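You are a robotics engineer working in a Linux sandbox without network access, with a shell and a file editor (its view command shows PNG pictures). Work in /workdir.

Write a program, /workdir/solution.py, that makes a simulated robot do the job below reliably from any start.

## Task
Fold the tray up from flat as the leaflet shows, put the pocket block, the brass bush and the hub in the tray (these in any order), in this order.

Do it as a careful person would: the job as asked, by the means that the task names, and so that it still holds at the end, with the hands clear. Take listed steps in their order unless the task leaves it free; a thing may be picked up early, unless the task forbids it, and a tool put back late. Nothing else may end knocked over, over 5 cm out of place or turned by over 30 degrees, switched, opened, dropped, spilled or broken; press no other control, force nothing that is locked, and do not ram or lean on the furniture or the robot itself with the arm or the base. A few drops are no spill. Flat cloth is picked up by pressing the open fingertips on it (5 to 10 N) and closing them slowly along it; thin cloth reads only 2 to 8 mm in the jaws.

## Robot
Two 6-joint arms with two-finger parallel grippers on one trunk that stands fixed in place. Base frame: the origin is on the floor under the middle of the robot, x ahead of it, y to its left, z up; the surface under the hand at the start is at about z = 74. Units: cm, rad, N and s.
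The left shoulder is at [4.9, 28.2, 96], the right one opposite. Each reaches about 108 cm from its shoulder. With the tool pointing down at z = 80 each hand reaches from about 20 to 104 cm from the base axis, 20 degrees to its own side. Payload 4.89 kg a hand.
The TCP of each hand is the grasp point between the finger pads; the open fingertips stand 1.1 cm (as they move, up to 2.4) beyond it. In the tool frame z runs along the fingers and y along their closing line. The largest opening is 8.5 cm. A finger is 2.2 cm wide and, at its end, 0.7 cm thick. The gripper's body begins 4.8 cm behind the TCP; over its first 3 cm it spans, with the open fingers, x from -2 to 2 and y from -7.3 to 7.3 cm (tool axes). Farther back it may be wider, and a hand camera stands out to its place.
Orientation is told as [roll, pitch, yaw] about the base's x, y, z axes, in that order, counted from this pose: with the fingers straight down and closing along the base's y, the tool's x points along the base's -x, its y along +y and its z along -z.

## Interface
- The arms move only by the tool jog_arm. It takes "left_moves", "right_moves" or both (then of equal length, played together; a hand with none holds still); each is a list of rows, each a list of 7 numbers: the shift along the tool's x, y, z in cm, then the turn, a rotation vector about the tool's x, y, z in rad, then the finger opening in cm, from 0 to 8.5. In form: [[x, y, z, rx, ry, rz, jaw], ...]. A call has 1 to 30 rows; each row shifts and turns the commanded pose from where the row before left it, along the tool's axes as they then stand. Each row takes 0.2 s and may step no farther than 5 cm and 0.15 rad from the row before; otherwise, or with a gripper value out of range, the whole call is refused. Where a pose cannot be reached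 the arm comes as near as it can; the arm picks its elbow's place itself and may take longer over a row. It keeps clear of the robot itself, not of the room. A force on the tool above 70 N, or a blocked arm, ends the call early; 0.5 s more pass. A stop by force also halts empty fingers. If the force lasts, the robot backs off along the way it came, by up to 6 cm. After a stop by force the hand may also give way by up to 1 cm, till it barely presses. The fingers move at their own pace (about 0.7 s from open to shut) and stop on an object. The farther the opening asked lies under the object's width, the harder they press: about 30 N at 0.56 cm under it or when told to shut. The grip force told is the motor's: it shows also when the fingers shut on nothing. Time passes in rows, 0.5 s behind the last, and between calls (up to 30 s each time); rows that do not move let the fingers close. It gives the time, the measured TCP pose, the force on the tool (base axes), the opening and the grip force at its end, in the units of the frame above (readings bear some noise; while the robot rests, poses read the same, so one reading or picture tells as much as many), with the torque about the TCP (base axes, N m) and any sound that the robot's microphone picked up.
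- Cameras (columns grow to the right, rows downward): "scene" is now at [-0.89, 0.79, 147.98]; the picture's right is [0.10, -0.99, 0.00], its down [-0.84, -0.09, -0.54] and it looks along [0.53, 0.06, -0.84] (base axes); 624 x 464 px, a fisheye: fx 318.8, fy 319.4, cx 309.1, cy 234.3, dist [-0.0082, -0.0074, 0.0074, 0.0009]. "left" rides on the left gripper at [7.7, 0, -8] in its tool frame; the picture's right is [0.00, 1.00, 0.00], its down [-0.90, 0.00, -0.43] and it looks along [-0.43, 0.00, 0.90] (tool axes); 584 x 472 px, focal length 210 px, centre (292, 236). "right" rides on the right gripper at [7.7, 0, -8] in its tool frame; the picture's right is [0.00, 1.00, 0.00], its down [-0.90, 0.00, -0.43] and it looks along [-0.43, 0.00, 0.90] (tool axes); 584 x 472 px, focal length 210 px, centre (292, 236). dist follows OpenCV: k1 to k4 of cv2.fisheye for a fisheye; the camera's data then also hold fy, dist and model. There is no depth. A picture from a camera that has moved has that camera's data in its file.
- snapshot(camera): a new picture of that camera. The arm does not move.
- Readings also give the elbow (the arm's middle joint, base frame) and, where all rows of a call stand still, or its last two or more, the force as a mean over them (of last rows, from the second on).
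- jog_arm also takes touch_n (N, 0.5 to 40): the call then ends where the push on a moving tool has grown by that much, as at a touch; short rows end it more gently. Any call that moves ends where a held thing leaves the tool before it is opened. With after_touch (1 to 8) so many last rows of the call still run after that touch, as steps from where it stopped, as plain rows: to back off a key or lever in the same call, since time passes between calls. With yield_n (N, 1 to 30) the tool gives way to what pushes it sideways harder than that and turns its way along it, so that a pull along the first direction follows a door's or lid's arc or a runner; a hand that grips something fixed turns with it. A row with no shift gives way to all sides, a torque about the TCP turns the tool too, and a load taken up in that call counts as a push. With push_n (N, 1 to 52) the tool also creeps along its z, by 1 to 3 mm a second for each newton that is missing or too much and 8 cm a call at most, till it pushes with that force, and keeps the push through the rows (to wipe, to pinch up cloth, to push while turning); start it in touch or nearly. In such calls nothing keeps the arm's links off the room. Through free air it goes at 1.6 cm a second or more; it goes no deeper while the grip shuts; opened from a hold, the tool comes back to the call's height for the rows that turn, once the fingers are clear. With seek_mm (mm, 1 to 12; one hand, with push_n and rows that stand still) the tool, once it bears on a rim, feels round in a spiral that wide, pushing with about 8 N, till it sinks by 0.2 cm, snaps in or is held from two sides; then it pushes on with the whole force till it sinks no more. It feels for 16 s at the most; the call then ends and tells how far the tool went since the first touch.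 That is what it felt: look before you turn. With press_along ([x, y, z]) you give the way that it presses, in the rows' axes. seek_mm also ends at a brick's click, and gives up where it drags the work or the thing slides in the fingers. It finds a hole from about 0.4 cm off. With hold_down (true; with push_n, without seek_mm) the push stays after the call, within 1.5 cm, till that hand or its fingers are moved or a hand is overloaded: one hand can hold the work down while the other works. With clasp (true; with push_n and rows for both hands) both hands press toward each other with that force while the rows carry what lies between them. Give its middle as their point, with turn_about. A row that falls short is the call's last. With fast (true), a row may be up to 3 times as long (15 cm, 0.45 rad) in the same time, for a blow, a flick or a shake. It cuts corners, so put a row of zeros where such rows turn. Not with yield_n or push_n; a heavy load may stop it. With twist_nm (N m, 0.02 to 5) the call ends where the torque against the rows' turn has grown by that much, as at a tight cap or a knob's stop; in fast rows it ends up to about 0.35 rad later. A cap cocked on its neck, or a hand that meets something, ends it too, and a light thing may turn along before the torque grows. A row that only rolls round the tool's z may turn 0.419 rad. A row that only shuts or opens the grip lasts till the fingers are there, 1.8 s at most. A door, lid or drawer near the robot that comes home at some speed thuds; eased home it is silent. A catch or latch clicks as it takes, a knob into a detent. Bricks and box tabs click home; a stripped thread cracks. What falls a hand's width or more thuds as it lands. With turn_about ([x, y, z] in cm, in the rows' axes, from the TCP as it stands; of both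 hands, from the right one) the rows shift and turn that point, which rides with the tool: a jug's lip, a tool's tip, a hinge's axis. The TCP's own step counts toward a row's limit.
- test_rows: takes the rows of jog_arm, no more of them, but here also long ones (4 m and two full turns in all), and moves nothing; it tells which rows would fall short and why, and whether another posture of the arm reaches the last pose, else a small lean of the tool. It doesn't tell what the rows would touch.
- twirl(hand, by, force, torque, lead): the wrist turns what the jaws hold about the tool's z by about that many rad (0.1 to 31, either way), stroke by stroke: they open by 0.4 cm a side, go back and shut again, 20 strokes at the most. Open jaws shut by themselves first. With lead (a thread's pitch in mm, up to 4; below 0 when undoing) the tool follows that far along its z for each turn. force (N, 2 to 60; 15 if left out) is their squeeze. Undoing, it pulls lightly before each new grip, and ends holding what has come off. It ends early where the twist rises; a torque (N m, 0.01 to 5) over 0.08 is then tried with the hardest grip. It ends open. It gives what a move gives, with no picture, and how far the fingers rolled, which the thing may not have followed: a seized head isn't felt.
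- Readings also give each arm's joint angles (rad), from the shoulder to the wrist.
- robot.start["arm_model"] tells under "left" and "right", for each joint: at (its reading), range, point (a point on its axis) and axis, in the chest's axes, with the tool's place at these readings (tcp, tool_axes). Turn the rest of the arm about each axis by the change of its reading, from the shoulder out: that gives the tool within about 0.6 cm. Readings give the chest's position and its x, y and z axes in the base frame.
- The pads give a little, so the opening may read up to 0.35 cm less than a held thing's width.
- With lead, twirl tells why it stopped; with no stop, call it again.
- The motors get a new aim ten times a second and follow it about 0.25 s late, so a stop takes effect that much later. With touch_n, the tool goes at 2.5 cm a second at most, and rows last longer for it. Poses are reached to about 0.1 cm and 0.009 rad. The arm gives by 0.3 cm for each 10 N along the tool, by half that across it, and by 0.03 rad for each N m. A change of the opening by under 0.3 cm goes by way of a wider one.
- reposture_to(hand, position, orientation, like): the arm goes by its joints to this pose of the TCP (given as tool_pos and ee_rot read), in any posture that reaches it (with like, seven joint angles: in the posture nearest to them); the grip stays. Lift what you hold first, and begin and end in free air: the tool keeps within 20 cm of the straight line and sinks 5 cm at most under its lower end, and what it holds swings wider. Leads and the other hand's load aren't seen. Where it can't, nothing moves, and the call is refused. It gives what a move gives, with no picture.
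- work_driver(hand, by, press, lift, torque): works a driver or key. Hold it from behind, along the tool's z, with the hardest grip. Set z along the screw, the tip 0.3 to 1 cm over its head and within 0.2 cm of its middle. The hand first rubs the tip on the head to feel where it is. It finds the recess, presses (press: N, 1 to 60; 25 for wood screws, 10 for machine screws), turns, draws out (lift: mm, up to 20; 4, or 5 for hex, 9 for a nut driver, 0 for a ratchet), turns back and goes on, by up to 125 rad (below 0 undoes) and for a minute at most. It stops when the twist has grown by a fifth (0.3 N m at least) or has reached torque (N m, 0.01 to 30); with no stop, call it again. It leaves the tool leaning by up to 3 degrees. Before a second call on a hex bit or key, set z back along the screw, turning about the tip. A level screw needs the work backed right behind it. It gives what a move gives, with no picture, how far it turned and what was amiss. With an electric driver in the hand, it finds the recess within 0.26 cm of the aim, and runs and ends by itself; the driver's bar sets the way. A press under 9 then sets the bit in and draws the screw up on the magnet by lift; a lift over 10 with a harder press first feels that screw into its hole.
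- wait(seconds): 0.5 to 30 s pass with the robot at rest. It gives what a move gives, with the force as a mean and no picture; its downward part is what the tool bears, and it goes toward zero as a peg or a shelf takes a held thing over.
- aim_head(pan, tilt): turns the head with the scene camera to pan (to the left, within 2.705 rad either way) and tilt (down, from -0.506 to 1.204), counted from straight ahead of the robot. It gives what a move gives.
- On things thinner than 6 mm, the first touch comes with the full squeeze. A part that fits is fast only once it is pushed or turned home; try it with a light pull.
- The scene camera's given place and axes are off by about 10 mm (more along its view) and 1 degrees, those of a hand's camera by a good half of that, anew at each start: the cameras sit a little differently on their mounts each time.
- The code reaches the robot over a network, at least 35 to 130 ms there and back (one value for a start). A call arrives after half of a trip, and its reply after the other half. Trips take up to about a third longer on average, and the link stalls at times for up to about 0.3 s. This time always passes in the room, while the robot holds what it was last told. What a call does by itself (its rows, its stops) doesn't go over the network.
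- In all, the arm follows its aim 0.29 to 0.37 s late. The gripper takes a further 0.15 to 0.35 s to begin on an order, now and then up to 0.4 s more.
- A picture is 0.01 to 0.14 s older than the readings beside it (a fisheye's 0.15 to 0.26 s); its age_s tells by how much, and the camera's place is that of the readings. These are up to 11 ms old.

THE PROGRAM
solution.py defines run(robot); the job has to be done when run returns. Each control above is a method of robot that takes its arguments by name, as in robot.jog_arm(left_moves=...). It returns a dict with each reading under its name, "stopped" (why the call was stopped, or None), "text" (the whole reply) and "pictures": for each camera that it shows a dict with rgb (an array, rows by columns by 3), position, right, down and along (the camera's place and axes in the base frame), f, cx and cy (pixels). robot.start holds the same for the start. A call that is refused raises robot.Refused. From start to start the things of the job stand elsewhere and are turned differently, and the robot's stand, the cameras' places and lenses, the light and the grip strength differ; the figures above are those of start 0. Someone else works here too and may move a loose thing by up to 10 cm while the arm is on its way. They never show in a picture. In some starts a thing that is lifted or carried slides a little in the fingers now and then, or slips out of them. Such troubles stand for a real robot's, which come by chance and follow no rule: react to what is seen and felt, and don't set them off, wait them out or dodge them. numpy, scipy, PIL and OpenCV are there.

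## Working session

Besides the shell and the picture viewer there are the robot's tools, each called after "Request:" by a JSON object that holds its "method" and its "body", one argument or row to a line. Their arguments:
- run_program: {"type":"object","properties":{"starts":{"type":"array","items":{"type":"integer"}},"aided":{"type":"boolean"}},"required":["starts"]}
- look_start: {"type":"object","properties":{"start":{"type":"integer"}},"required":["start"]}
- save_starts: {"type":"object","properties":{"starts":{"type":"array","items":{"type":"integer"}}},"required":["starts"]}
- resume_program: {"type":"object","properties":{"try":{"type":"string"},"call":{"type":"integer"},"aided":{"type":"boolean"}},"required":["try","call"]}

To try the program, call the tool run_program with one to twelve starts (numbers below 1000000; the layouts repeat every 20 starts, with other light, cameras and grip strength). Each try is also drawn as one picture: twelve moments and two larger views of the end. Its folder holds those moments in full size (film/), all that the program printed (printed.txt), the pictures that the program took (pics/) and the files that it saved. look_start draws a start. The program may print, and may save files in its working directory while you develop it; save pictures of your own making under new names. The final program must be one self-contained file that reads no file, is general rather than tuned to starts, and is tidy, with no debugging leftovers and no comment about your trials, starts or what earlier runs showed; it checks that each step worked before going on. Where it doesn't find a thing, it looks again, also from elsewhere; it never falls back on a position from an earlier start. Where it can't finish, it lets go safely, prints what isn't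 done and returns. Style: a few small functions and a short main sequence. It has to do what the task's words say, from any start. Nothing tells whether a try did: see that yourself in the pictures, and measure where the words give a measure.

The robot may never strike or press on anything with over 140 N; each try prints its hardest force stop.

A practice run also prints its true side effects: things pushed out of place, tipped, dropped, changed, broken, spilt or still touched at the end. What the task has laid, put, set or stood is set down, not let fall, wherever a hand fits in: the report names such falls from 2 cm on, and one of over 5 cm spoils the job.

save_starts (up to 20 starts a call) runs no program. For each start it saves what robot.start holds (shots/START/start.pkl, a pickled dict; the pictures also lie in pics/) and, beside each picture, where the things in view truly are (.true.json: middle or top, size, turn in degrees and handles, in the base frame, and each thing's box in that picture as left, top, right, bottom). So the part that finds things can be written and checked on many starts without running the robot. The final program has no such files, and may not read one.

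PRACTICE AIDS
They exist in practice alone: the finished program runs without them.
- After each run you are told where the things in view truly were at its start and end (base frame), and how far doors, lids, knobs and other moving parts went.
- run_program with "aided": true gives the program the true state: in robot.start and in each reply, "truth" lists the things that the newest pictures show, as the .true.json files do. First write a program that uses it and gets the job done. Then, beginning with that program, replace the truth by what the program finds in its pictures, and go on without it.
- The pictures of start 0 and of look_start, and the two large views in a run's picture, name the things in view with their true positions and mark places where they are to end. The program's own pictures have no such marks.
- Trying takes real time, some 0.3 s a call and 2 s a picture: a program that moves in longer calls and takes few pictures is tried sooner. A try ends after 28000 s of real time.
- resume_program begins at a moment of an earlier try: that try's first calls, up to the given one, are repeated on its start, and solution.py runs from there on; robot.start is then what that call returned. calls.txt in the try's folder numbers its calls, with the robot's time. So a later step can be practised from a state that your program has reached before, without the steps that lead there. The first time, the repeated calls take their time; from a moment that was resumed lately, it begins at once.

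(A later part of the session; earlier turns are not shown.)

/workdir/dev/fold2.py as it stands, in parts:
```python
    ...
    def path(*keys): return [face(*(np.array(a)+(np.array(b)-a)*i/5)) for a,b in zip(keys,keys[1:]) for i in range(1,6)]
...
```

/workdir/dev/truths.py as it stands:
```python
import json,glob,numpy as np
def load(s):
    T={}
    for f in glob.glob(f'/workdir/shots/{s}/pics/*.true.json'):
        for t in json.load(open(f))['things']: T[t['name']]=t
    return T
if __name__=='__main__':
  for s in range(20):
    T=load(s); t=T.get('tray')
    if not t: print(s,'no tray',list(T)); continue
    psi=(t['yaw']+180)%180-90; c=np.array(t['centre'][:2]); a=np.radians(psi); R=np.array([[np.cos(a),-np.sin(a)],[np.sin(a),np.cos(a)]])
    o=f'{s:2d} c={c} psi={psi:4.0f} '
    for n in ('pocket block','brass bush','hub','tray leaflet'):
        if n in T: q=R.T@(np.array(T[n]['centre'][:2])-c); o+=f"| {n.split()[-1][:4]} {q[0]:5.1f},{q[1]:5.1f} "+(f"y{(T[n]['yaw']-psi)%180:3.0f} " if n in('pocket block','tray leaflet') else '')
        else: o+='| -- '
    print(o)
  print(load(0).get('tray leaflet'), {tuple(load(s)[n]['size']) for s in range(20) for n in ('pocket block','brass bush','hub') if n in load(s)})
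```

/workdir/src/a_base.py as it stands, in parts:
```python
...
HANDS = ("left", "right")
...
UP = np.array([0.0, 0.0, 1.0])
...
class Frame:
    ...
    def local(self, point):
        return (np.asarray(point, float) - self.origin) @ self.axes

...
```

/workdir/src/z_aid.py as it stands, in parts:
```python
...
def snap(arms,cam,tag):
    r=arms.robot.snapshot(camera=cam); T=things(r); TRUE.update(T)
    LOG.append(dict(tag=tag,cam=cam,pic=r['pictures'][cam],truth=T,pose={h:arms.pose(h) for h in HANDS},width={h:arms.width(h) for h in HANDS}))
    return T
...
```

Request:
{"method": "resume_program", "body": {
  "try": "029_start8",
  "call": 94
}}

```text
start 8: the program ran to its end; ended at 269 s after 50 calls; force stops 1, the hardest at 70 N; side effects: despatch is still touched; picture: runs/031_start8/film.png
truly, at the start (base frame, cm): tray middle [52.4, 10.8, 74.1], turned 132.0 degrees; pocket block middle [52.6, 39.0, 75.1], turned -135.0 degrees; tray inside top [52.1, 10.5, 74.3], turned 132.0 degrees; brass bush middle [61.4, -29.1, 75.6], turned -129.0 degrees; hub middle [55.6, -19.4, 75.3], turned 159.0 degrees; tray left back ear middle [54.8, -4.8, 74.1], turned to 0.0 degrees (shut 90.0, open 0.0); tray right front ear middle [50.0, 26.3, 74.1], turned to 0.0 degrees (shut 90.0, open 0.0); tray front wall middle [58.9, 16.6, 74.1], turned to 0.0 degrees (shut 90.0, open 0.0); tray left inner wall middle [65.1, -3.5, 74.1], turned to 0.0 degrees (shut 90.0, open 0.0); tray left wall top middle [63.2, -1.4, 74.1], turned to 0.0 degrees (shut 90.0, open 0.0); tray left outer wall middle [61.3, 0.8, 74.1], turned to 0.0 degrees (shut 90.0, open 0.0); tray right outer wall middle [43.5, 20.8, 74.1], turned to 0.0 degrees (shut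 90.0, open 0.0); tray right wall top middle [41.5, 22.9, 74.1], turned to 0.0 degrees (shut 90.0, open 0.0); tray leaflet middle [83.5, 13.7, 87.3], turned -86.0 degrees; tray back wall middle [45.9, 5.0, 74.1], turned to 0.0 degrees (shut 90.0, open 0.0); tray right inner wall middle [39.7, 25.0, 74.1], turned to 0.0 degrees (shut 90.0, open 0.0)
truly, at the end (base frame, cm): tray middle [52.3, 10.9, 74.1], turned 132.0 degrees; pocket block middle [52.6, 39.0, 75.1], turned -135.0 degrees; tray inside top [52.0, 10.6, 74.3], turned 132.0 degrees; hub middle [55.6, -19.4, 75.3], turned 159.0 degrees; tray right inner wall middle [39.4, 25.0, 74.2], turned to -0.0 degrees (shut 90.0, open 0.0); tray right wall top middle [41.4, 22.9, 74.2], turned to -0.0 degrees (shut 90.0, open 0.0); tray front wall middle [57.2, 15.3, 76.7], turned to 79.6 degrees (shut 90.0, open 0.0); tray back wall middle [47.3, 6.3, 76.7], turned to 76.9 degrees (shut 90.0, open 0.0); tray left front ear middle [62.3, 5.7, 77.0], turned to 89.2 degrees (shut 90.0, open 0.0); tray left back ear middle [56.3, 0.4, 77.1], turned to 90.8 degrees (shut 90.0, open 0.0); tray right outer wall middle [43.3, 20.8, 74.2], turned to 0.0 degrees (shut 90.0, open 0.0); tray left outer wall middle [61.3, 0.9, 74.2], turned to 0.0 degrees (shut 90.0, open 0.0); tray right front ear middle [48.0, 21.4, 77.0], turned to 86.5 degrees (shut 90.0, open 0.0); tray right back ear middle [42.2, 15.9, 77.1], turned to 89.5 degrees (shut 90.0, open 0.0); tray left wall top middle [63.2, -1.2, 74.2], turned to -0.0 degrees (shut 90.0, open 0.0); tray left inner wall middle [65.1, -3.3, 74.2], turned to -0.0 degrees (shut 90.0, open 0.0)
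truly, parts that move: tray left back ear turns from 90 (shut) to 0 (open) degrees: 0 at the start, 0 to 90.9 on the way, 90.8 at the end; tray right front ear turns from 90 (shut) to 0 (open) degrees: 0 at the start, 0 to 86.6 on the way, 86.5 at the end; tray front wall turns from 90 (shut) to 0 (open) degrees: 0 at the start, 0 to 79.6 on the way, 79.6 at the end; tray left inner wall turns from 90 (shut) to 0 (open) degrees: 0 at the start, 0 to 0 on the way, -0 at the end; tray left wall top turns from 90 (shut) to 0 (open) degrees: 0 at the start, 0 to 0 on the way, -0 at the end; tray left outer wall turns from 90 (shut) to 0 (open) degrees: 0 at the start, 0 to 0 on the way, 0 at the end; tray right outer wall turns from 90 (shut) to 0 (open) degrees: 0 at the start, 0 to 0 on the way, 0 at the end; tray right wall top turns from 90 (shut) to 0 (open) degrees: 0 at the start, 0 to 0 on the way, -0 at the end
6.5 0.3 [[0, 0, 1], [0, 0, 0], [-1, 1, 0], [0, -1, 0]] [-0.09, 0.02, 0.1] [ 0.09 24.26  0.33] [-0.02, -0.01, 0.03] 0.0
6.5 0.0 [[0, -1, -1], [1, 0, -1], [0, 0, 0], [0, 0, 0]] [-0.15, 0.11, -0.09] [ 0.04 24.26  0.05] [-0.01, 0.02, 0.01] 0.0
6.5 -0.12 [[-1, 1, 3], [0, 0, 2], [0, 0, 2], [-1, 1, 4]] [-1.24, 0.28, 2.88] [ 0.08 24.21  0.  ] [0.04, 0.07, 0.01] 0.0
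6.5 -0.3 [[-2, 3, 9], [-2, 3, 9], [-2, 2, 9], [-2, 2, 9]] [-3.25, 0.38, 9.68] [ 0.09 24.2  -0.01] [0.02, 0.09, -0.06] 0.0
6.5 -0.6 [[-5, 1, 19], [-5, 1, 18], [-5, 2, 20], [-5, 1, 18]] [-5.63, -2.83, 18.96] [ 0.08 24.2  -0.01] [0.02, 0.14, 0.02] 0.0
6.5 -0.12 [[-1, 0, 2], [-2, 1, 2], [-1, 0, 2], [0, 0, 3]] [-0.94, -0.67, 2.98] [ 0.17 24.24  0.  ] [-0.04, -0.01, -0.02] 0.0
6.3 -0.12 [[-5, 6, 22], [-1, 1, 3], [0, 1, 3], [0, 1, 4]] [-0.19, 0.13, 3.28] [ 0.23 23.97  0.01] [-0.04, -0.04, -0.06] 0.0
6.1 -0.12 [[1, 1, 4], [0, 2, 3], [1, 1, 3], [0, 2, 4]] [-0.95, 1.29, 3.18] [ 0.2  23.81  0.01] [0.02, 0.0, 0.01] 0.0
5.9 -0.12 [[-12, 10, 42], [-1, 2, 6], [0, 1, 5], [-1, 0, 5]] [-0.65, 0.86, 5.52] [ 0.22 23.6   0.02] [-0.04, -0.02, 0.0] 0.0
5.7 -0.12 [[0, 5, 7], [0, 3, 7], [1, 3, 7], [1, 4, 8]] [-1.74, 3.5, 7.06] [ 0.21 23.5   0.03] [0.02, -0.02, 0.01] 0.0
5.5 -0.12 [[2, -2, 1], [0, 0, 2], [0, 1, 4], [-1, 0, 3]] [-0.69, -0.1, 3.19] [ 0.16 23.21  0.01] [-0.04, 0.01, -0.04] 0.0
5.3 -0.12 [[-1, 1, 3], [-1, 2, 3], [0, 2, 3], [0, 2, 2]] [-0.97, 0.34, 3.34] [ 0.21 23.05 -0.01] [-0.01, -0.01, -0.01] 0.0
STOP stopped in row 1 (left hand): the force on the tool passed its limit at 70 N (the readings are from after the stop); the commanded pose is now the measured one
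NOTE 268.0 ['stops so far: 1, the hardest at 70 N']
5.1 -0.12 [] X
NOTE 269.1 ['stops so far: 1, the hardest at 70 N']
```

```bash
cd /workdir; cat $(ls -d runs/*|tail -1)/printed.txt | cut -c1-200
```

```text
6.5 0.3 [[0, 0, 1], [0, 0, 0], [-1, 1, 0], [0, -1, 0]] [-0.09, 0.02, 0.1] [ 0.09 24.26  0.33] [-0.02, -0.01, 0.03] 0.0
6.5 0.0 [[0, -1, -1], [1, 0, -1], [0, 0, 0], [0, 0, 0]] [-0.15, 0.11, -0.09] [ 0.04 24.26  0.05] [-0.01, 0.02, 0.01] 0.0
6.5 -0.12 [[-1, 1, 3], [0, 0, 2], [0, 0, 2], [-1, 1, 4]] [-1.24, 0.28, 2.88] [ 0.08 24.21  0.  ] [0.04, 0.07, 0.01] 0.0
6.5 -0.3 [[-2, 3, 9], [-2, 3, 9], [-2, 2, 9], [-2, 2, 9]] [-3.25, 0.38, 9.68] [ 0.09 24.2  -0.01] [0.02, 0.09, -0.06] 0.0
6.5 -0.6 [[-5, 1, 19], [-5, 1, 18], [-5, 2, 20], [-5, 1, 18]] [-5.63, -2.83, 18.96] [ 0.08 24.2  -0.01] [0.02, 0.14, 0.02] 0.0
6.5 -0.12 [[-1, 0, 2], [-2, 1, 2], [-1, 0, 2], [0, 0, 3]] [-0.94, -0.67, 2.98] [ 0.17 24.24  0.  ] [-0.04, -0.01, -0.02] 0.0
6.3 -0.12 [[-5, 6, 22], [-1, 1, 3], [0, 1, 3], [0, 1, 4]] [-0.19, 0.13, 3.28] [ 0.23 23.97  0.01] [-0.04, -0.04, -0.06] 0.0
6.1 -0.12 [[1, 1, 4], [0, 2, 3], [1, 1, 3], [0, 2, 4]] [-0.95, 1.29, 3.18] [ 0.2  23.81  0.01] [0.02, 0.0, 0.01] 0.0
5.9 -0.12 [[-12, 10, 42], [-1, 2, 6], [0, 1, 5], [-1, 0, 5]] [-0.65, 0.86, 5.52] [ 0.22 23.6   0.02] [-0.04, -0.02, 0.0] 0.0
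5.7 -0.12 [[0, 5, 7], [0, 3, 7], [1, 3, 7], [1, 4, 8]] [-1.74, 3.5, 7.06] [ 0.21 23.5   0.03] [0.02, -0.02, 0.01] 0.0
5.5 -0.12 [[2, -2, 1], [0, 0, 2], [0, 1, 4], [-1, 0, 3]] [-0.69, -0.1, 3.19] [ 0.16 23.21  0.01] [-0.04, 0.01, -0.04] 0.0
5.3 -0.12 [[-1, 1, 3], [-1, 2, 3], [0, 2, 3], [0, 2, 2]] [-0.97, 0.34, 3.34] [ 0.21 23.05 -0.01] [-0.01, -0.01, -0.01] 0.0
STOP stopped in row 1 (left hand): the force on the tool passed its limit at 70 N (the readings are from after the stop); the commanded pose is now the measured one
NOTE 268.0 ['stops so far: 1, the hardest at 70 N']
5.1 -0.12 [] X
NOTE 269.1 ['stops so far: 1, the hardest at 70 N']
```

```bash
cd /workdir; cat > dev/data.py <<'EOF'
import pickle,glob,numpy as np
def logs(pat='02[89]*'):
    return {f.split('/')[-2]:pickle.load(open(f,'rb')) for f in sorted(glob.glob(f'/workdir/runs/{pat}/log.pkl'))}
def starts():
    return {s:pickle.load(open(f'/workdir/shots/{s}/start.pkl','rb')) for s in range(20)}
EOF
python - <<'EOF'
import sys; sys.path.insert(0,'dev')
from data import *; from truths import load
import cv2,json
S=starts()
for s in range(20):
    out=f'{s:2d} '
    for cam in ('scene','left','right'):
        im=S[s]['pictures'][cam]['rgb'].astype(float); w=(im[...,0]-im[...,2])/(im.sum(2)+30)
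        tb=im[w<-0.06]; T={t['name']:t for t in json.load(open(f'shots/{s}/pics/000_{cam}.true.json'))['things']}
        out+=f"| {cam[0]} tab {np.median(tb,0).astype(int) if len(tb) else ''} {np.median(w[w<-0.06]):.2f} "
        for n in ('tray','brass bush','hub','pocket block'):
            if n in T and (cam=='scene' or n=='tray'):
                l,t,r,b=T[n]['box']; cx,cy=(l+r)//2,(t+b)//2; k=max(1,(r-l)//5); p=im[max(cy-k,0):cy+k+1,max(cx-k,0):cx+k+1].reshape(-1,3)
                if len(p): m=np.median(p,0); out+=f"{n.split()[-1][:2]} {m.astype(int)} " 
    print(out.replace('[ ','[').replace('  ',' '))
EOF
```

```text
 0 | s tab [86 103 121] -0.10 tr [133 107 77] bu [81 66 28] hu [25 24 24] bl [129 123 117] | l tab [110 125 142] -0.08 tr [161 129 92] | r tab [107 128 150] -0.11 tr [157 133 98] 
 1 | s tab [84 106 137] -0.15 tr [140 121 98] bu [89 74 42] hu [25 26 29] bl [152 155 164] | l tab [90 112 143] -0.14 tr [144 125 102] | r tab [117 148 191] -0.15 tr [200 178 148] 
 2 | s tab [78 94 111] -0.11 tr [135 111 80] bu [82 70 33] hu [22 21 23] bl [151 146 141] | l tab [112 134 158] -0.10 tr [179 151 114] | r tab [115 134 150] -0.08 tr [204 167 120] 
 3 | s tab [71 89 115] -0.14 tr [118 100 79] bu [87 73 36] hu [21 22 26] bl [115 115 119] | l tab [92 111 135] -0.12 tr [145 121 92] | r tab [102 120 145] -0.11 tr [169 141 107] 
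 4 | s tab [94 111 131] -0.10 tr [143 117 85] bu [107 88 43] hu [31 30 32] bl [174 168 162] | l tab [44 48 61] -0.09 tr [197 134 86] | r tab [115 137 159] -0.10 tr [181 152 112] 
 5 | s tab [117 138 148] -0.07 tr [183 136 95] bu [105 77 37] hu [40 34 33] bl [177 153 142] | l tab [128 148 173] -0.09 tr [186 153 114] | r tab [110 129 154] -0.10 tr [163 136 103] 
 6 | s tab [83 103 127] -0.12 tr [139 115 88] bu [65 60 33] hu [24 23 26] bl [143 140 143] | l tab [90 108 131] -0.11 tr [145 122 93] | r tab [86 107 133] -0.13 tr [142 123 96] 
 7 | s tab [104 118 140] -0.09 tr [174 136 103] bu [89 75 39] hu [28 24 26] bl [193 175 172] | l tab [130 155 191] -0.12 tr [206 179 145] | r tab [112 135 168] -0.13 tr [188 164 133] 
 8 | s tab [91 117 147] -0.15 tr [151 133 106] bu [65 59 32] hu [27 27 31] bl [189 195 201] | l tab [118 142 173] -0.12 tr [185 160 128] | r tab [116 148 186] -0.15 tr [184 168 137] 
 9 | s tab [85 109 141] -0.16 tr [136 120 98] bu [74 69 36] hu [27 28 33] bl [165 172 182] | l tab [93 118 149] -0.14 tr [145 129 103] | r tab [83 106 136] -0.15 tr [132 117 95] 
10 | s tab [76 104 133] -0.17 tr [127 120 97] bu [59 58 34] hu [23 28 32] bl [149 165 175] | l tab [105 133 165] -0.14 tr [164 146 116] | r tab [88 110 140] -0.14 tr [142 124 100] 
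11 | s tab [98 122 146] -0.12 tr [161 139 105] bu [82 70 35] hu [29 29 32] bl [205 209 208] | l tab [120 141 173] -0.11 tr [191 163 129] | r tab [115 134 155] -0.09 tr [186 155 115] 
12 | s tab [99 117 137] -0.10 tr [162 133 98] bu [79 67 34] hu [27 25 25] bl [167 160 157] | l tab [120 159 193] -0.15 tr [187 180 148] | r tab [114 134 156] -0.10 tr [199 167 125] 
13 | s tab [76 101 124] -0.14 tr [119 105 81] bu [59 57 31] hu [24 27 29] bl [124 128 132] | l tab [100 126 154] -0.13 tr [149 131 102] | r tab [112 135 161] -0.11 tr [171 146 110] 
14 | s tab [86 105 134] -0.13 tr [149 125 99] bu [105 86 42] hu [28 28 32] bl [167 166 171] | l tab [115 129 153] -0.09 tr [193 155 118] | r tab [91 112 143] -0.14 tr [155 135 110] 
15 | s tab [111 130 150] -0.09 tr [188 153 114] bu [107 92 45] hu [26 24 26] bl [202 193 187] | l tab [124 142 164] -0.09 tr [196 164 123] | r tab [116 132 156] -0.09 tr [190 159 121] 
16 | s tab [103 120 144] -0.10 tr [167 136 101] bu [102 79 36] hu [28 26 30] bl [193 186 185] | l tab [109 120 136] -0.07 tr [171 135 98] | r tab [121 141 167] -0.10 tr [198 165 126] 
17 | s tab [101 124 150] -0.12 tr [163 138 105] bu [79 68 35] hu [26 28 30] bl [173 171 171] | l tab [115 139 168] -0.12 tr [182 157 122] | r tab [105 125 148] -0.10 tr [163 137 104] 
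18 | s tab [76 93 115] -0.12 tr [122 101 76] bu [58 50 27] hu [19 19 21] bl [134 132 132] | l tab [97 113 135] -0.10 tr [158 128 94] | r tab [88 106 130] -0.12 tr [143 120 91] 
19 | s tab [84 101 128] -0.13 tr [141 116 92] bu [82 69 37] hu [29 27 30] bl [163 157 161] | l tab [101 134 172] -0.17 tr [163 153 132] | r tab [87 107 136] -0.14 tr [146 125 101] 
```

```bash
cd /workdir; python - <<'EOF'
import sys; sys.path.insert(0,'dev')
from data import *
import cv2
L=logs('029*'); crops=[]
for run,log in L.items():
    for n in ('brass bush','hub','pocket block'):
        c=[(e,e['truth'][n]['box']) for e in log if n in e['truth'] and e['cam']!='scene' and e['tag'] in('v1','v2','v3')]
        c.sort(key=lambda x:-(x[1][2]-x[1][0]))
        for e,(l,t,r,b) in (c[:1]+c[-1:] if c else []):
            im=cv2.copyMakeBorder(e['pic']['rgb'],60,60,60,60,0); cx,cy=(l+r)//2+60,(t+b)//2+60; k=min(58,int(max(r-l,b-t)*0.7))
            crops.append(cv2.resize(im[cy-k:cy+k,cx-k:cx+k][::-1,::-1,::-1],(160,160),interpolation=cv2.INTER_CUBIC))
while len(crops)%9: crops.append(crops[0]*0)
cv2.imwrite('mine/m.png',np.vstack([np.hstack(crops[i:i+9]) for i in range(0,len(crops),9)]))
EOF
```

```text
Traceback (most recent call last):
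  File "<stdin>", line 7, in <module>
KeyError: 'box'
```

View /workdir/mine/m.png

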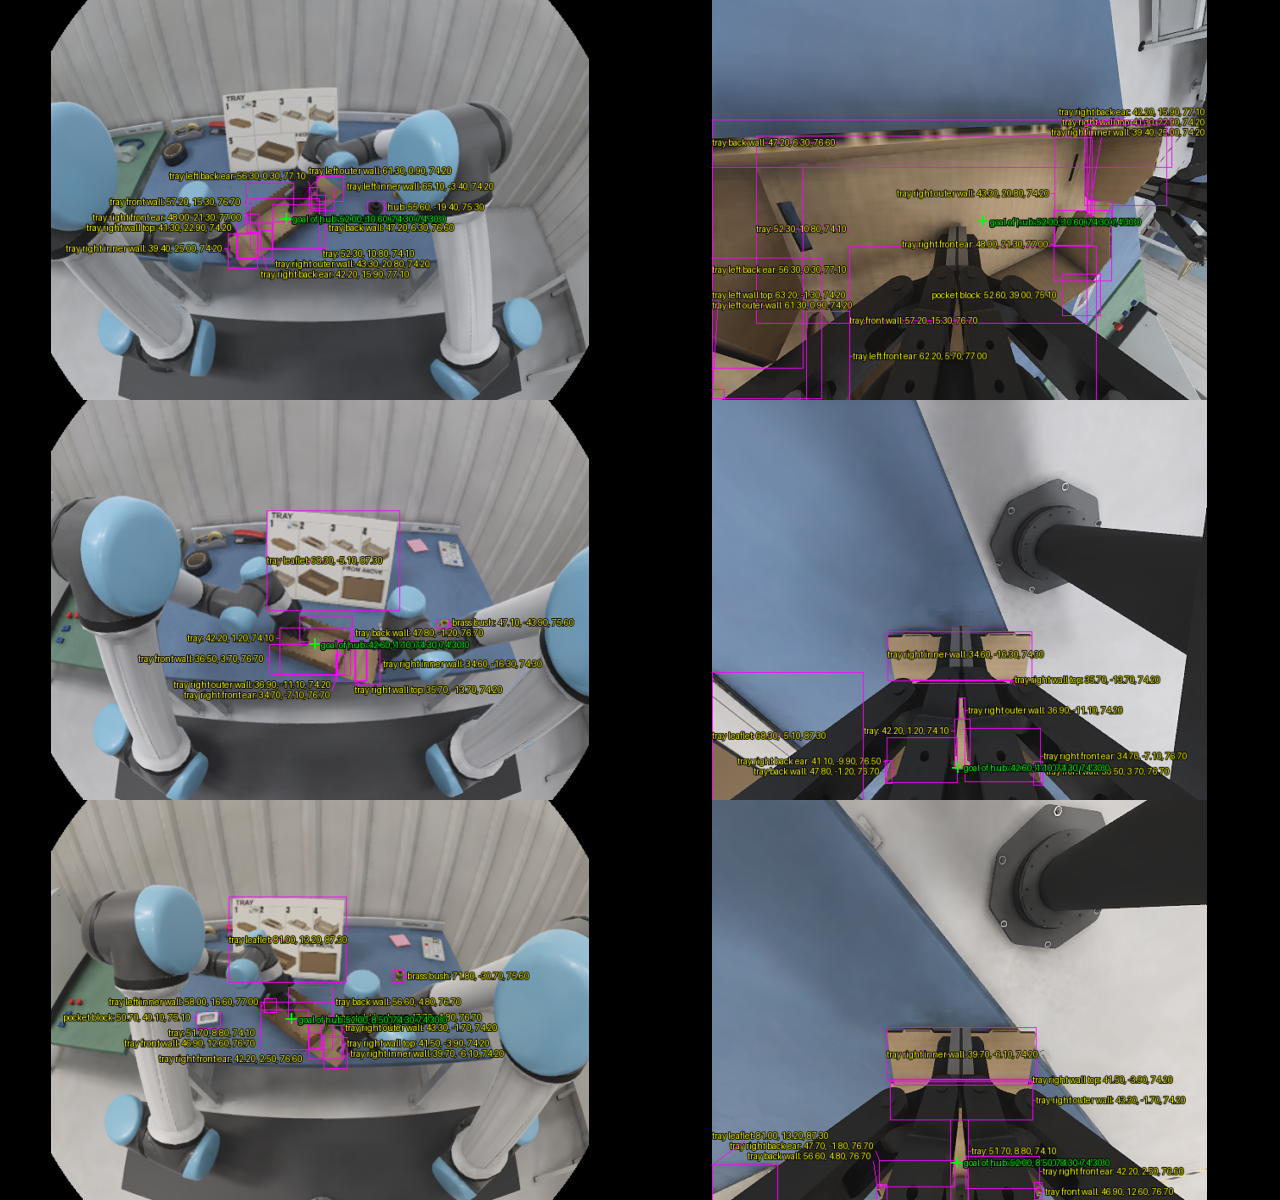

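```bash
cd /workdir; python - <<'EOF'
import sys; sys.path.insert(0,'dev')
from data import *
import cv2
L=logs('029*'); crops=[]
for run,log in L.items():
    for n in ('brass bush','hub','pocket block'):
        c=[]
        for e in log:
            if n in e['truth'] and e['cam']!='scene' and e['tag'] in('v1','v2','v3'):
                p=e['pic']; d=np.array(e['truth'][n]['centre'])-p['position']; z=d@p['along']
                c.append((z,e,int(p['cx']+p['f']*(d@p['right'])/z),int(p['cy']+p['f']*(d@p['down'])/z)))
        c.sort(key=lambda x:x[0])
        for z,e,cx,cy in (c[:1]+c[-1:] if c else []):
            im=cv2.copyMakeBorder(e['pic']['rgb'],160,160,160,160,0); cx+=160; cy+=160; k=int(210*(6.5 if 'block' in n else 4.5)/z)
            crops.append(cv2.resize(im[cy-k:cy+k,cx-k:cx+k][::-1,::-1,::-1],(160,160),interpolation=cv2.INTER_CUBIC))
while len(crops)%9: crops.append(crops[0]*0)
cv2.imwrite('mine/m.png',np.vstack([np.hstack(crops[i:i+9]) for i in range(0,len(crops),9)]))
EOF
```

```text
Traceback (most recent call last):
  File "<stdin>", line 15, in <module>
cv2.error: OpenCV(4.12.0) /io/opencv/modules/imgproc/src/resize.cpp:4208: error: (-215:Assertion failed) !ssize.empty() in function 'resize'
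```

View /workdir/mine/m.png

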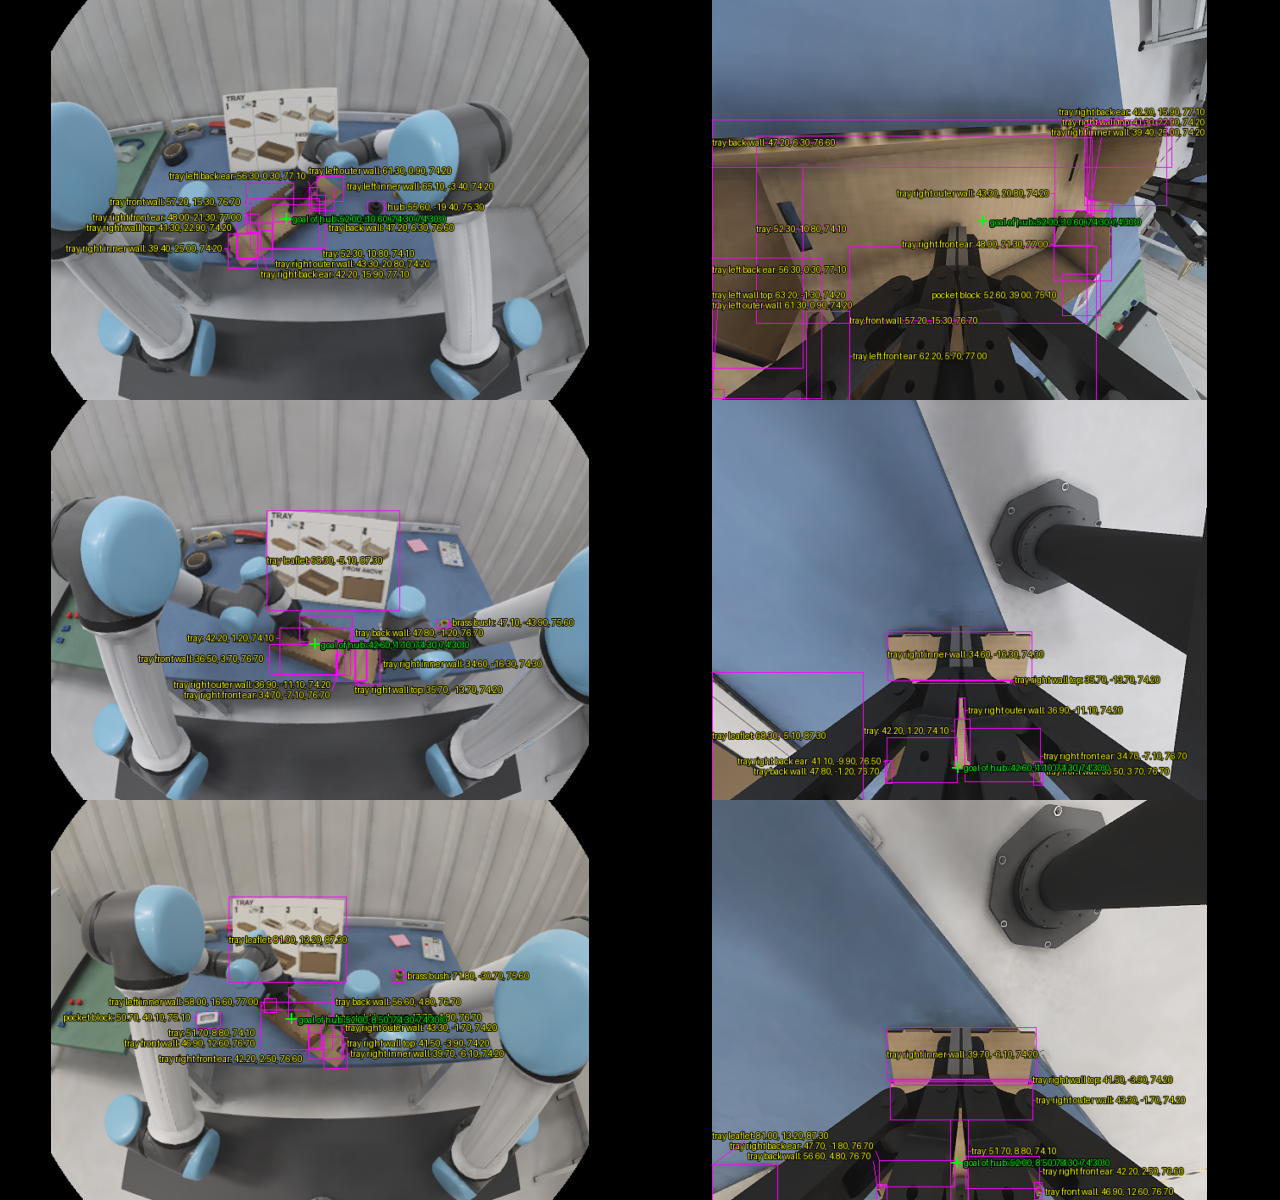

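```bash
cd /workdir; rm mine/m.png; python - <<'EOF'
import sys; sys.path.insert(0,'dev')
from data import *
import cv2
L=logs('029*'); crops=[]
for run,log in L.items():
    for n in ('brass bush','hub','pocket block'):
        c=[]
        for e in log:
            if n in e['truth'] and e['cam']!='scene' and e['tag'] in('v1','v2','v3'):
                p=e['pic']; d=np.array(e['truth'][n]['centre'])-p['position']; z=d@p['along']
                x,y=int(p['cx']+p['f']*(d@p['right'])/z),int(p['cy']+p['f']*(d@p['down'])/z)
                if z>10 and 30<x<554 and 30<y<330: c.append((z,e,x,y))
        c.sort(key=lambda x:x[0])
        for z,e,cx,cy in (c[:1]+c[-1:] if c else []):
            im=cv2.copyMakeBorder(e['pic']['rgb'],160,160,160,160,0); cx+=160; cy+=160; k=int(210*(6.5 if 'block' in n else 4.5)/z)
            crops.append(cv2.resize(im[cy-k:cy+k,cx-k:cx+k][::-1,::-1,::-1],(150,150),interpolation=cv2.INTER_CUBIC))
while len(crops)%8: crops.append(crops[0]*0)
cv2.imwrite('mine/m.png',np.vstack([np.hstack(crops[i:i+8]) for i in range(0,len(crops),8)])); print('ok')
EOF
```

```text
ok
```

View /workdir/mine/m.png

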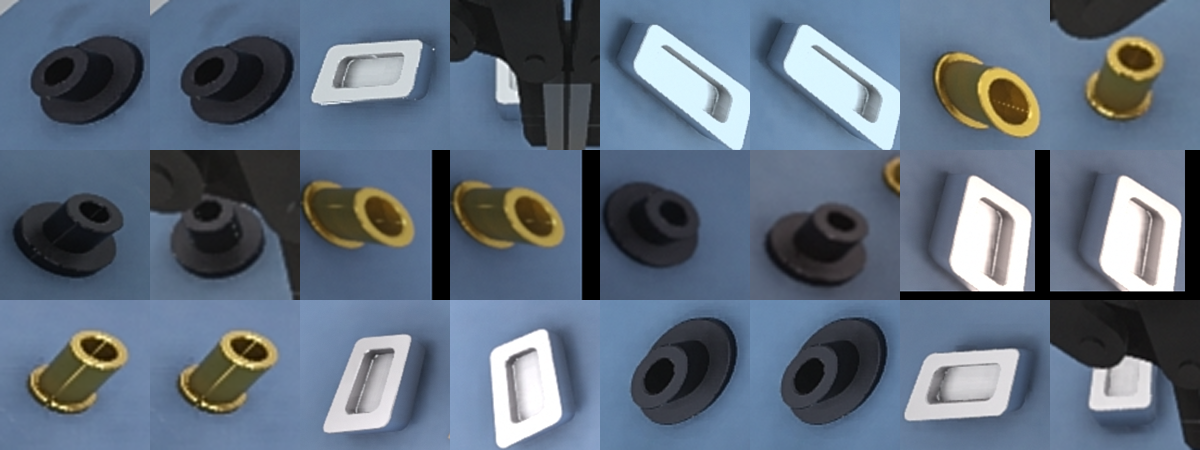

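```bash
cd /workdir/src
cat > b_see.py <<'EOF'

# ---------------------------------------------------------------- seeing

TABLE_COLOUR = np.array([100.0, 120.0, 146.0])
CARD = 0.3  # thickness
FLAT, PRISED, STOOD, CREASED, SPRUNG, SHUT = END_STATES = (
    (0, 0, 0), (0, 0, 22), (48, 2, 22), (52, 55, 22), (52, 55, 64), (90, 90, 90))


class View:
    """A picture with its camera, its colours balanced on the table top."""

    def __init__(self, picture, table, mount=np.zeros(6)):
        self.picture, self.mount = picture, mount
        self.axes = np.array([picture[name] for name in ("right", "down", "along")], float).T
        self.focal = np.array([picture["f"], picture.get("fy", picture["f"])])
        self.centre = np.array([picture["cx"], picture["cy"]])
        self.fisheye = np.array(picture["dist"], float) if "dist" in picture else None
        rgb = cv2.GaussianBlur(picture["rgb"].astype(np.float32), (0, 0), 0.7)
        self.rgb = rgb * (TABLE_COLOUR / self.table_colour(rgb, table)).astype(np.float32)
        red, green, blue = np.moveaxis(np.log(self.rgb + 8), 2, 0)
        self.warmth, self.yellowness = red - blue, 2 * green - red - blue
        self.light = self.rgb.mean(axis=2) / TABLE_COLOUR.mean()
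        self.table = (self.warmth < -0.17) & (self.light > 0.35)
        self.card = (self.warmth > 0.17) & (self.light > 0.2)

    def table_colour(self, rgb, table):
        """The bluest widespread colour where the picture shows the work area."""
        x, y = np.meshgrid(np.arange(35, 95, 0.5), np.arange(-65, 65, 0.5))
        pixels = self.project(np.stack([x, y, np.full(x.shape, table)], -1).reshape(-1, 3))
        column, row = pixels[self.shows(pixels)].astype(int).T
        colours = rgb[row, column]
        colours = colours[colours.mean(axis=1) > 60] + 1
        if len(colours) < 100:
            return TABLE_COLOUR
        warmth = np.log(colours[:, 0] / colours[:, 2])
        return np.median(colours[np.abs(warmth - np.percentile(warmth, 20)) < 0.08], axis=0)

    def place(self, mount=None):
        """The camera's position and axes, corrected for how it really sits on its mount."""
        mount = self.mount if mount is None else mount
        return (self.picture["position"] + self.axes @ mount[:3],
                self.axes @ cv2.Rodrigues(np.radians(mount[3:]))[0])

    def project(self, points, mount=None):
        position, axes = self.place(mount)
        seen = (points - position) @ axes
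        flat = seen[:, :2] / np.maximum(seen[:, 2:], 0.5)
        if self.fisheye is not None:
            flat = cv2.fisheye.distortPoints(flat[None], np.eye(3), self.fisheye)[0]
        return flat * self.focal + self.centre

    def ground(self, pixels, height):
        """Where the rays through these pixels reach that height."""
        flat = (np.array(pixels, float).reshape(-1, 2) - self.centre) / self.focal
        if self.fisheye is not None:
            flat = cv2.fisheye.undistortPoints(flat[None], np.eye(3), self.fisheye)[0]
        position, axes = self.place()
        rays = np.column_stack([flat, np.ones(len(flat))]) @ axes.T
        return position + rays * ((height - position[2]) / np.minimum(rays[:, 2], -0.05))[:, None]

    def shows(self, pixels, margin=1):
        return ((pixels > margin) & (pixels < np.array(self.light.shape[::-1]) - 1 - margin)).all(axis=1)

    def paint(self, solids):
        """The silhouette of some convex solids, each given by its corners."""
        mask = np.zeros(self.light.shape, np.uint8)
        pixels = np.clip(self.project(np.vstack(solids)), -3000, 3000)
        for corners in np.split(pixels, np.cumsum([len(solid) for solid in solids])[:-1]):
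            cv2.fillConvexPoly(mask, cv2.convexHull(np.round(corners * 16).astype(np.int32)), 1, shift=4)
        return mask


def climb(score, start, steps, halvings):
    """Raise a score by trying steps of shrinking size along each coordinate."""
    best, top = np.array(start, float), score(np.array(start, float))
    for size in 0.5 ** np.arange(halvings + 1):
        for _ in range(12):
            tries = [best + sign * size * step for step in np.diag(steps) for sign in (-1, 1)]
            scores = [score(point) for point in tries]
            if max(scores) <= top:
                break
            best, top = tries[int(np.argmax(scores))], max(scores)
    return best, top


def slab(outline, flip=(1, 1)):
    return np.array([[x * flip[0], y * flip[1], z] for x, y in outline for z in (0, CARD)])


def strip(near, far):
    """A panel across the tray's end, from (half width, Y) to (half width, Y)."""
    return [(near[0], near[1]), (far[0], far[1]), (-far[0], far[1]), (-near[0], near[1])]


def blank():
    """The panels as they lie flat, each with the hinges (name, axis, point) that carry it."""
    panels = [(slab(strip((6.17, -10.85), (6.17, 10.85))), [])]
    ear = [(6.46, 10.5), (11.02, 10.5), (10.77, 13.87), (9.5, 16.3), (6.46, 16.3)]
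    for d in (-1, 1):
        wall = (("wall", d), [0, -d, 0], [6.17 * d, 0, CARD / 2])
        panels.append((slab([(6.17, -10.5), (11.2, -10.5), (11.2, 10.5), (6.17, 10.5)], (d, 1)), [wall]))
        panels += [(slab(ear, (d, s)), [(("ear", d, s), [s, 0, 0], [0, 10.5 * s, CARD / 2]), wall])
                   for s in (-1, 1)]
    for s in (-1, 1):
        hinges = []
        for name, near, far in (("outer", (6.31, 10.85), (6.31, 16.06)), ("top", (5.88, 15.95), (5.88, 16.6)),
                                ("inner", (5.88, 16.6), (5.61, 21.55))):
            hinges = [((name, s), [s, 0, 0], [0, near[1] * s, CARD / 2])] + hinges
            panels.append((slab(strip(near, far), (1, s)), hinges))
    return panels


class Tray(Frame):
    """Where the tray lies and how far each of its hinges is folded."""
    PANELS = blank()
    HINGES = [hinges[0][0] for _, hinges in PANELS[1:]]

    def __init__(self, origin, yaw):
        super().__init__(origin, yaw)
        self.angle = dict.fromkeys(self.HINGES, 0.0)

    @property
    def state(self):
        return np.array([*self.origin[:2], self.yaw, *self.angle.values()])

    @state.setter
    def state(self, state):
        self.origin[:2], self.yaw = state[:2], state[2]
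        self.angle.update(zip(self.HINGES, state[3:]))

    def solids(self, state):
        angle = dict(zip(self.HINGES, np.radians(state[3:])))
        axes = cv2.Rodrigues(UP * np.radians(state[2]))[0]
        solids = []
        for corners, hinges in self.PANELS:
            for name, axis, point in hinges:
                corners = (corners - point) @ cv2.Rodrigues(np.multiply(axis, angle[name]))[0].T + point
            solids.append(corners @ axes.T + [state[0], state[1], self.origin[2]])
        return solids

    def match(self, view):
        """A score of states: the card that their silhouette covers, less the table that it covers."""
        evidence = view.card.astype(np.float32) - view.table
        return lambda state: cv2.sumElems(evidence * view.paint(self.solids(state)))[0]

    def slide(self, view):
        """Shift and turn the model onto the card in a picture."""
        score, angles = self.match(view), self.state[3:]
        place, _ = climb(lambda place: score([*place, *angles]), self.state[:3], (3, 3, 6), 3)
        self.state = [*place, *angles]

    def recognise(self, view, s):
        """Pick the best fitting stage of folding for the walls and for the end on side s."""
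        score = self.match(view)
        choices = [([("wall", d)], [[0], [20], [45], [78], [90]]) for d in (-1, 1)]
        choices += [([("ear", d, s)], [[0], [40], [88]]) for d in (-1, 1)]
        choices += [([("outer", s), ("top", s), ("inner", s)], END_STATES + ((25, 0, 22), (12, 0, 45)))]
        for hinges, stages in choices:
            states = np.tile(self.state, (len(stages) + 1, 1))
            states[1:, [3 + self.HINGES.index(hinge) for hinge in hinges]] = stages
            scores = np.array([score(state) for state in states])
            scores[0] += 40
            self.state = states[np.argmax(scores)]


def outline(view, solids, reach):
    """Find the card's edge against the table near the silhouette of the solids.

    Returns, for each sample of the silhouette where it is found, the two corners that the sample
    lies between, its share of the way, the edge's pixel and its normal; then the number of
    samples at which the picture shows only card or only table.
    """
    mask, pixels = view.paint(solids), view.project(np.vstack(solids))
    samples, first = [], 0
    for solid in solids:
        corners = pixels[first:first + len(solid)]
        hull = first + cv2.convexHull(corners.astype(np.float32), returnPoints=False).ravel()
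        for a, b in zip(hull, np.roll(hull, -1)):
            n = int(min(np.linalg.norm(pixels[b] - pixels[a]), 600) / 4)
            samples += [(a, b, (i + 0.5) / n) for i in range(n if n > 1 else 0)]
        first += len(solid)
    a, b, share = np.array(samples).T
    a, b, share = a.astype(int), b.astype(int), share[:, None]
    points = view.project(np.vstack(solids)[a] * (1 - share) + np.vstack(solids)[b] * share)
    normals = (pixels[b] - pixels[a]) @ [[0, -1], [1, 0]]
    normals /= np.linalg.norm(normals, axis=1, keepdims=True)
    lines = (points[:, None] + normals[:, None] * np.arange(-reach - 3, reach + 4)[:, None]).astype(np.float32)

    def along(image):
        return cv2.remap(image.astype(np.float32), lines[..., 0], lines[..., 1], cv2.INTER_LINEAR)

    free = (along(mask)[:, reach + 5:reach + 9].max(axis=1) < 0.5) & view.shows(points, reach + 3)
    card, table = along(view.card) > 0.5, along(view.table) > 0.5
    redness = along(view.rgb[..., 0] - view.rgb[..., 2])
    drop = redness[:, 1:-5] + redness[:, 2:-4] - redness[:, 4:-2] - redness[:, 5:-1]
    valid = card[:, :-6] & table[:, 6:]
    best = np.clip(np.argmax(drop * valid, axis=1), 1, 2 * reach - 1)
    rows = np.arange(len(best))
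    before, peak, after = (drop[rows, best + k] for k in (-1, 0, 1))
    offset = best - reach + np.clip((after - before) / np.maximum(4 * peak - 2 * before - 2 * after, 1), -1, 1)
    found = free & valid[rows, best]
    missed = np.count_nonzero(free & ~found & (card.all(axis=1) | table.all(axis=1)))
    edges = points + normals * offset[:, None]
    return [values[found] for values in (a, b, share, edges, normals)], missed


def misfit(view, corners, samples, mount=None):
    """How many pixels the model's silhouette lies outside the edge that was found."""
    a, b, share, edges, normals = samples
    points = view.project(corners[a] * (1 - share) + corners[b] * share, mount)
    return ((points - edges) * normals).sum(axis=1)


def fit_tray(tray, view):
    """Refine the tray's state on the edges in a picture; returns how well they then agree."""
    start = tray.state
    settled = (start[3:] < 3) | (start[3:] > 84)
    doubt = np.array([1.0, 1.0, 2.0, *np.where(settled, 1.0, 5.0)])
    for reach in (10, 5, 3):
        samples, missed = outline(view, tray.solids(tray.state), reach)

        def errors(state):
            pixels = misfit(view, np.vstack(tray.solids(state)), samples)
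            return np.concatenate([0.5 * pixels, (state - start) / doubt])
        tray.state = least_squares(errors, tray.state, loss="soft_l1", f_scale=0.5, x_scale=doubt, max_nfev=8).x
    good = np.count_nonzero(np.abs(misfit(view, np.vstack(tray.solids(tray.state)), samples)) < 1.5)
    return good / max(len(samples[0]) + missed, 100)


def calibrate(tray, views):
    """Fit the flat blank's place and each hand camera's mount to pictures from several sides."""
    doubt = np.array([3, 3, 3] + 2 * [0.6, 0.6, 0.6, 0.7, 0.7, 0.7])
    start = np.concatenate([tray.state[:3], np.zeros(12)])
    values, flat = start, np.zeros(len(tray.HINGES))

    def mounts(values):
        return dict(zip(HANDS, values[3:].reshape(2, 6)))

    for reach in (24, 12, 5, 3):
        solids = tray.solids([*values[:3], *flat])
        found = [(hand, view, outline(view, solids, reach)[0]) for hand, view in views]

        def errors(values):
            corners = np.vstack(tray.solids([*values[:3], *flat]))
            pixels = [misfit(view, corners, samples, mounts(values)[hand]) for hand, view, samples in found]
            return np.concatenate(pixels + [(values - start) / doubt])
        values = least_squares(errors, values, loss="soft_l1", x_scale=doubt, max_nfev=12).x
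        for hand, view in views:
            view.mount = mounts(values)[hand]
    tray.state = [*values[:3], *flat]
    return mounts(values)


def find_blank(view, table):
    """The flat blank, if the picture shows all of it."""
    count, labels = cv2.connectedComponents(view.card.astype(np.uint8))
    best = None
    for label in np.flatnonzero(np.bincount(labels.ravel()) > 800)[1:]:
        rim = max(cv2.findContours((labels == label).astype(np.uint8), cv2.RETR_EXTERNAL,
                                   cv2.CHAIN_APPROX_NONE)[0], key=len)
        shape = cv2.moments(view.ground(rim, table)[:, :2].astype(np.float32))
        if not 500 < shape["m00"] < 1100:
            continue
        length = np.degrees(np.arctan2(2 * shape["mu11"], shape["mu20"] - shape["mu02"])) / 2
        tray = Tray([shape["m10"] / shape["m00"], shape["m01"] / shape["m00"], table], length % 180 - 90)
        tray.slide(view)
        filled = tray.match(view)(tray.state) / view.paint(tray.solids(tray.state)).sum()
        if filled > (best[0] if best else 0.75):
            best = filled, tray
    return best and best[1]

EOF
cd /workdir; cat > dev/vt.py <<'EOF'
import sys,time; sys.path.insert(0,'/workdir/dev')
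from data import *
np.set_printoptions(suppress=True,precision=2,linewidth=200)
exec(open('/workdir/src/a_base.py').read()+open('/workdir/src/b_see.py').read())
SHORT={'front wall':('wall',-1),'back wall':('wall',1),'left front ear':('ear',-1,1),'left back ear':('ear',1,1),'right front ear':('ear',-1,-1),'right back ear':('ear',1,-1),'left outer wall':('outer',1),'left wall top':('top',1),'left inner wall':('inner',1),'right outer wall':('outer',-1),'right wall top':('top',-1),'right inner wall':('inner',-1)}
def true_state(T):
    t=T['tray']; tr=Tray([*t['centre'][:2],74],(t['yaw']+180)%180-90)
    for k in tr.angle: tr.angle[k]=np.nan
    pts=[]
    for k,v in SHORT.items():
        v=v if t['yaw']<0 else (v[0],*[-x for x in v[1:]])
        if 'tray '+k in T:
            tr.angle[v]=T['tray '+k]['now']
            if v[0] in('outer','top','inner'): pts.append(tr.local(T['tray '+k]['centre'])[:2])
    if len(pts)>3 and min(p[1] for p in pts)<0<max(p[1] for p in pts):
        P=np.array(pts+[[0,0]]); k,x0=np.polyfit(P[:,1],P[:,0],1); tr.yaw-=np.degrees(k); tr.origin+=tr.axes[:,0]*x0
    return tr
def overlay(view,tray):
    im=np.clip(view.rgb,0,255).astype(np.uint8)[...,::-1].copy(); im=cv2.resize(im,None,fx=2,fy=2,interpolation=cv2.INTER_CUBIC)
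    for s in tray.solids(tray.state):
        h=cv2.convexHull(((view.project(s)*2+0.5)*16).astype(np.int32)); cv2.polylines(im,[h],True,(0,0,255),1,cv2.LINE_AA,4)
    return im
EOF
cat > dev/v1.py <<'EOF'
exec(open('/workdir/dev/vt.py').read())
from truths import load
for s,st in starts().items():
    t0=time.time(); v=View(st['pictures']['scene'],74); tr=find_blank(v,74); T=true_state(load(s))
    print(s,None if tr is None else tr.state[:3]-T.state[:3],round(time.time()-t0,1),end=' | ')
print()
for run,log in logs().items():
    v=View(log[0]['pic'],74); tr=find_blank(v,74); T=true_state(log[0]['truth']); print(run,tr.state[:3]-T.state[:3]); s0=tr.state
    for tags in (('v1','v2','v3'),('v1','v2'),):
        tr.state=s0; t0=time.time()
        views=[(e['cam'],View(e['pic'],74)) for e in log if e['tag'] in tags]
        m=calibrate(tr,views); c=np.vstack(tr.solids(tr.state))
        r=np.concatenate([misfit(v,c,outline(v,tr.solids(tr.state),3)[0]) for h,v in views])
        print('   ',len(tags),tr.state[:3]-T.state[:3],m['left'],m['right'],len(r),'%.2f %.2f'%(r.mean(),r.std()),round(time.time()-t0,1))
EOF
python dev/v1.py
```

```text
Traceback (most recent call last):
  File "/workdir/dev/v1.py", line 4, in <module>
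    t0=time.time(); v=View(st['pictures']['scene'],74); tr=find_blank(v,74); T=true_state(load(s))
                      ~~~~^^^^^^^^^^^^^^^^^^^^^^^^^^^^
  File "<string>", line 193, in __init__
  File "<string>", line 204, in table_colour
  File "<string>", line 236, in shows
AttributeError: 'View' object has no attribute 'light'
```

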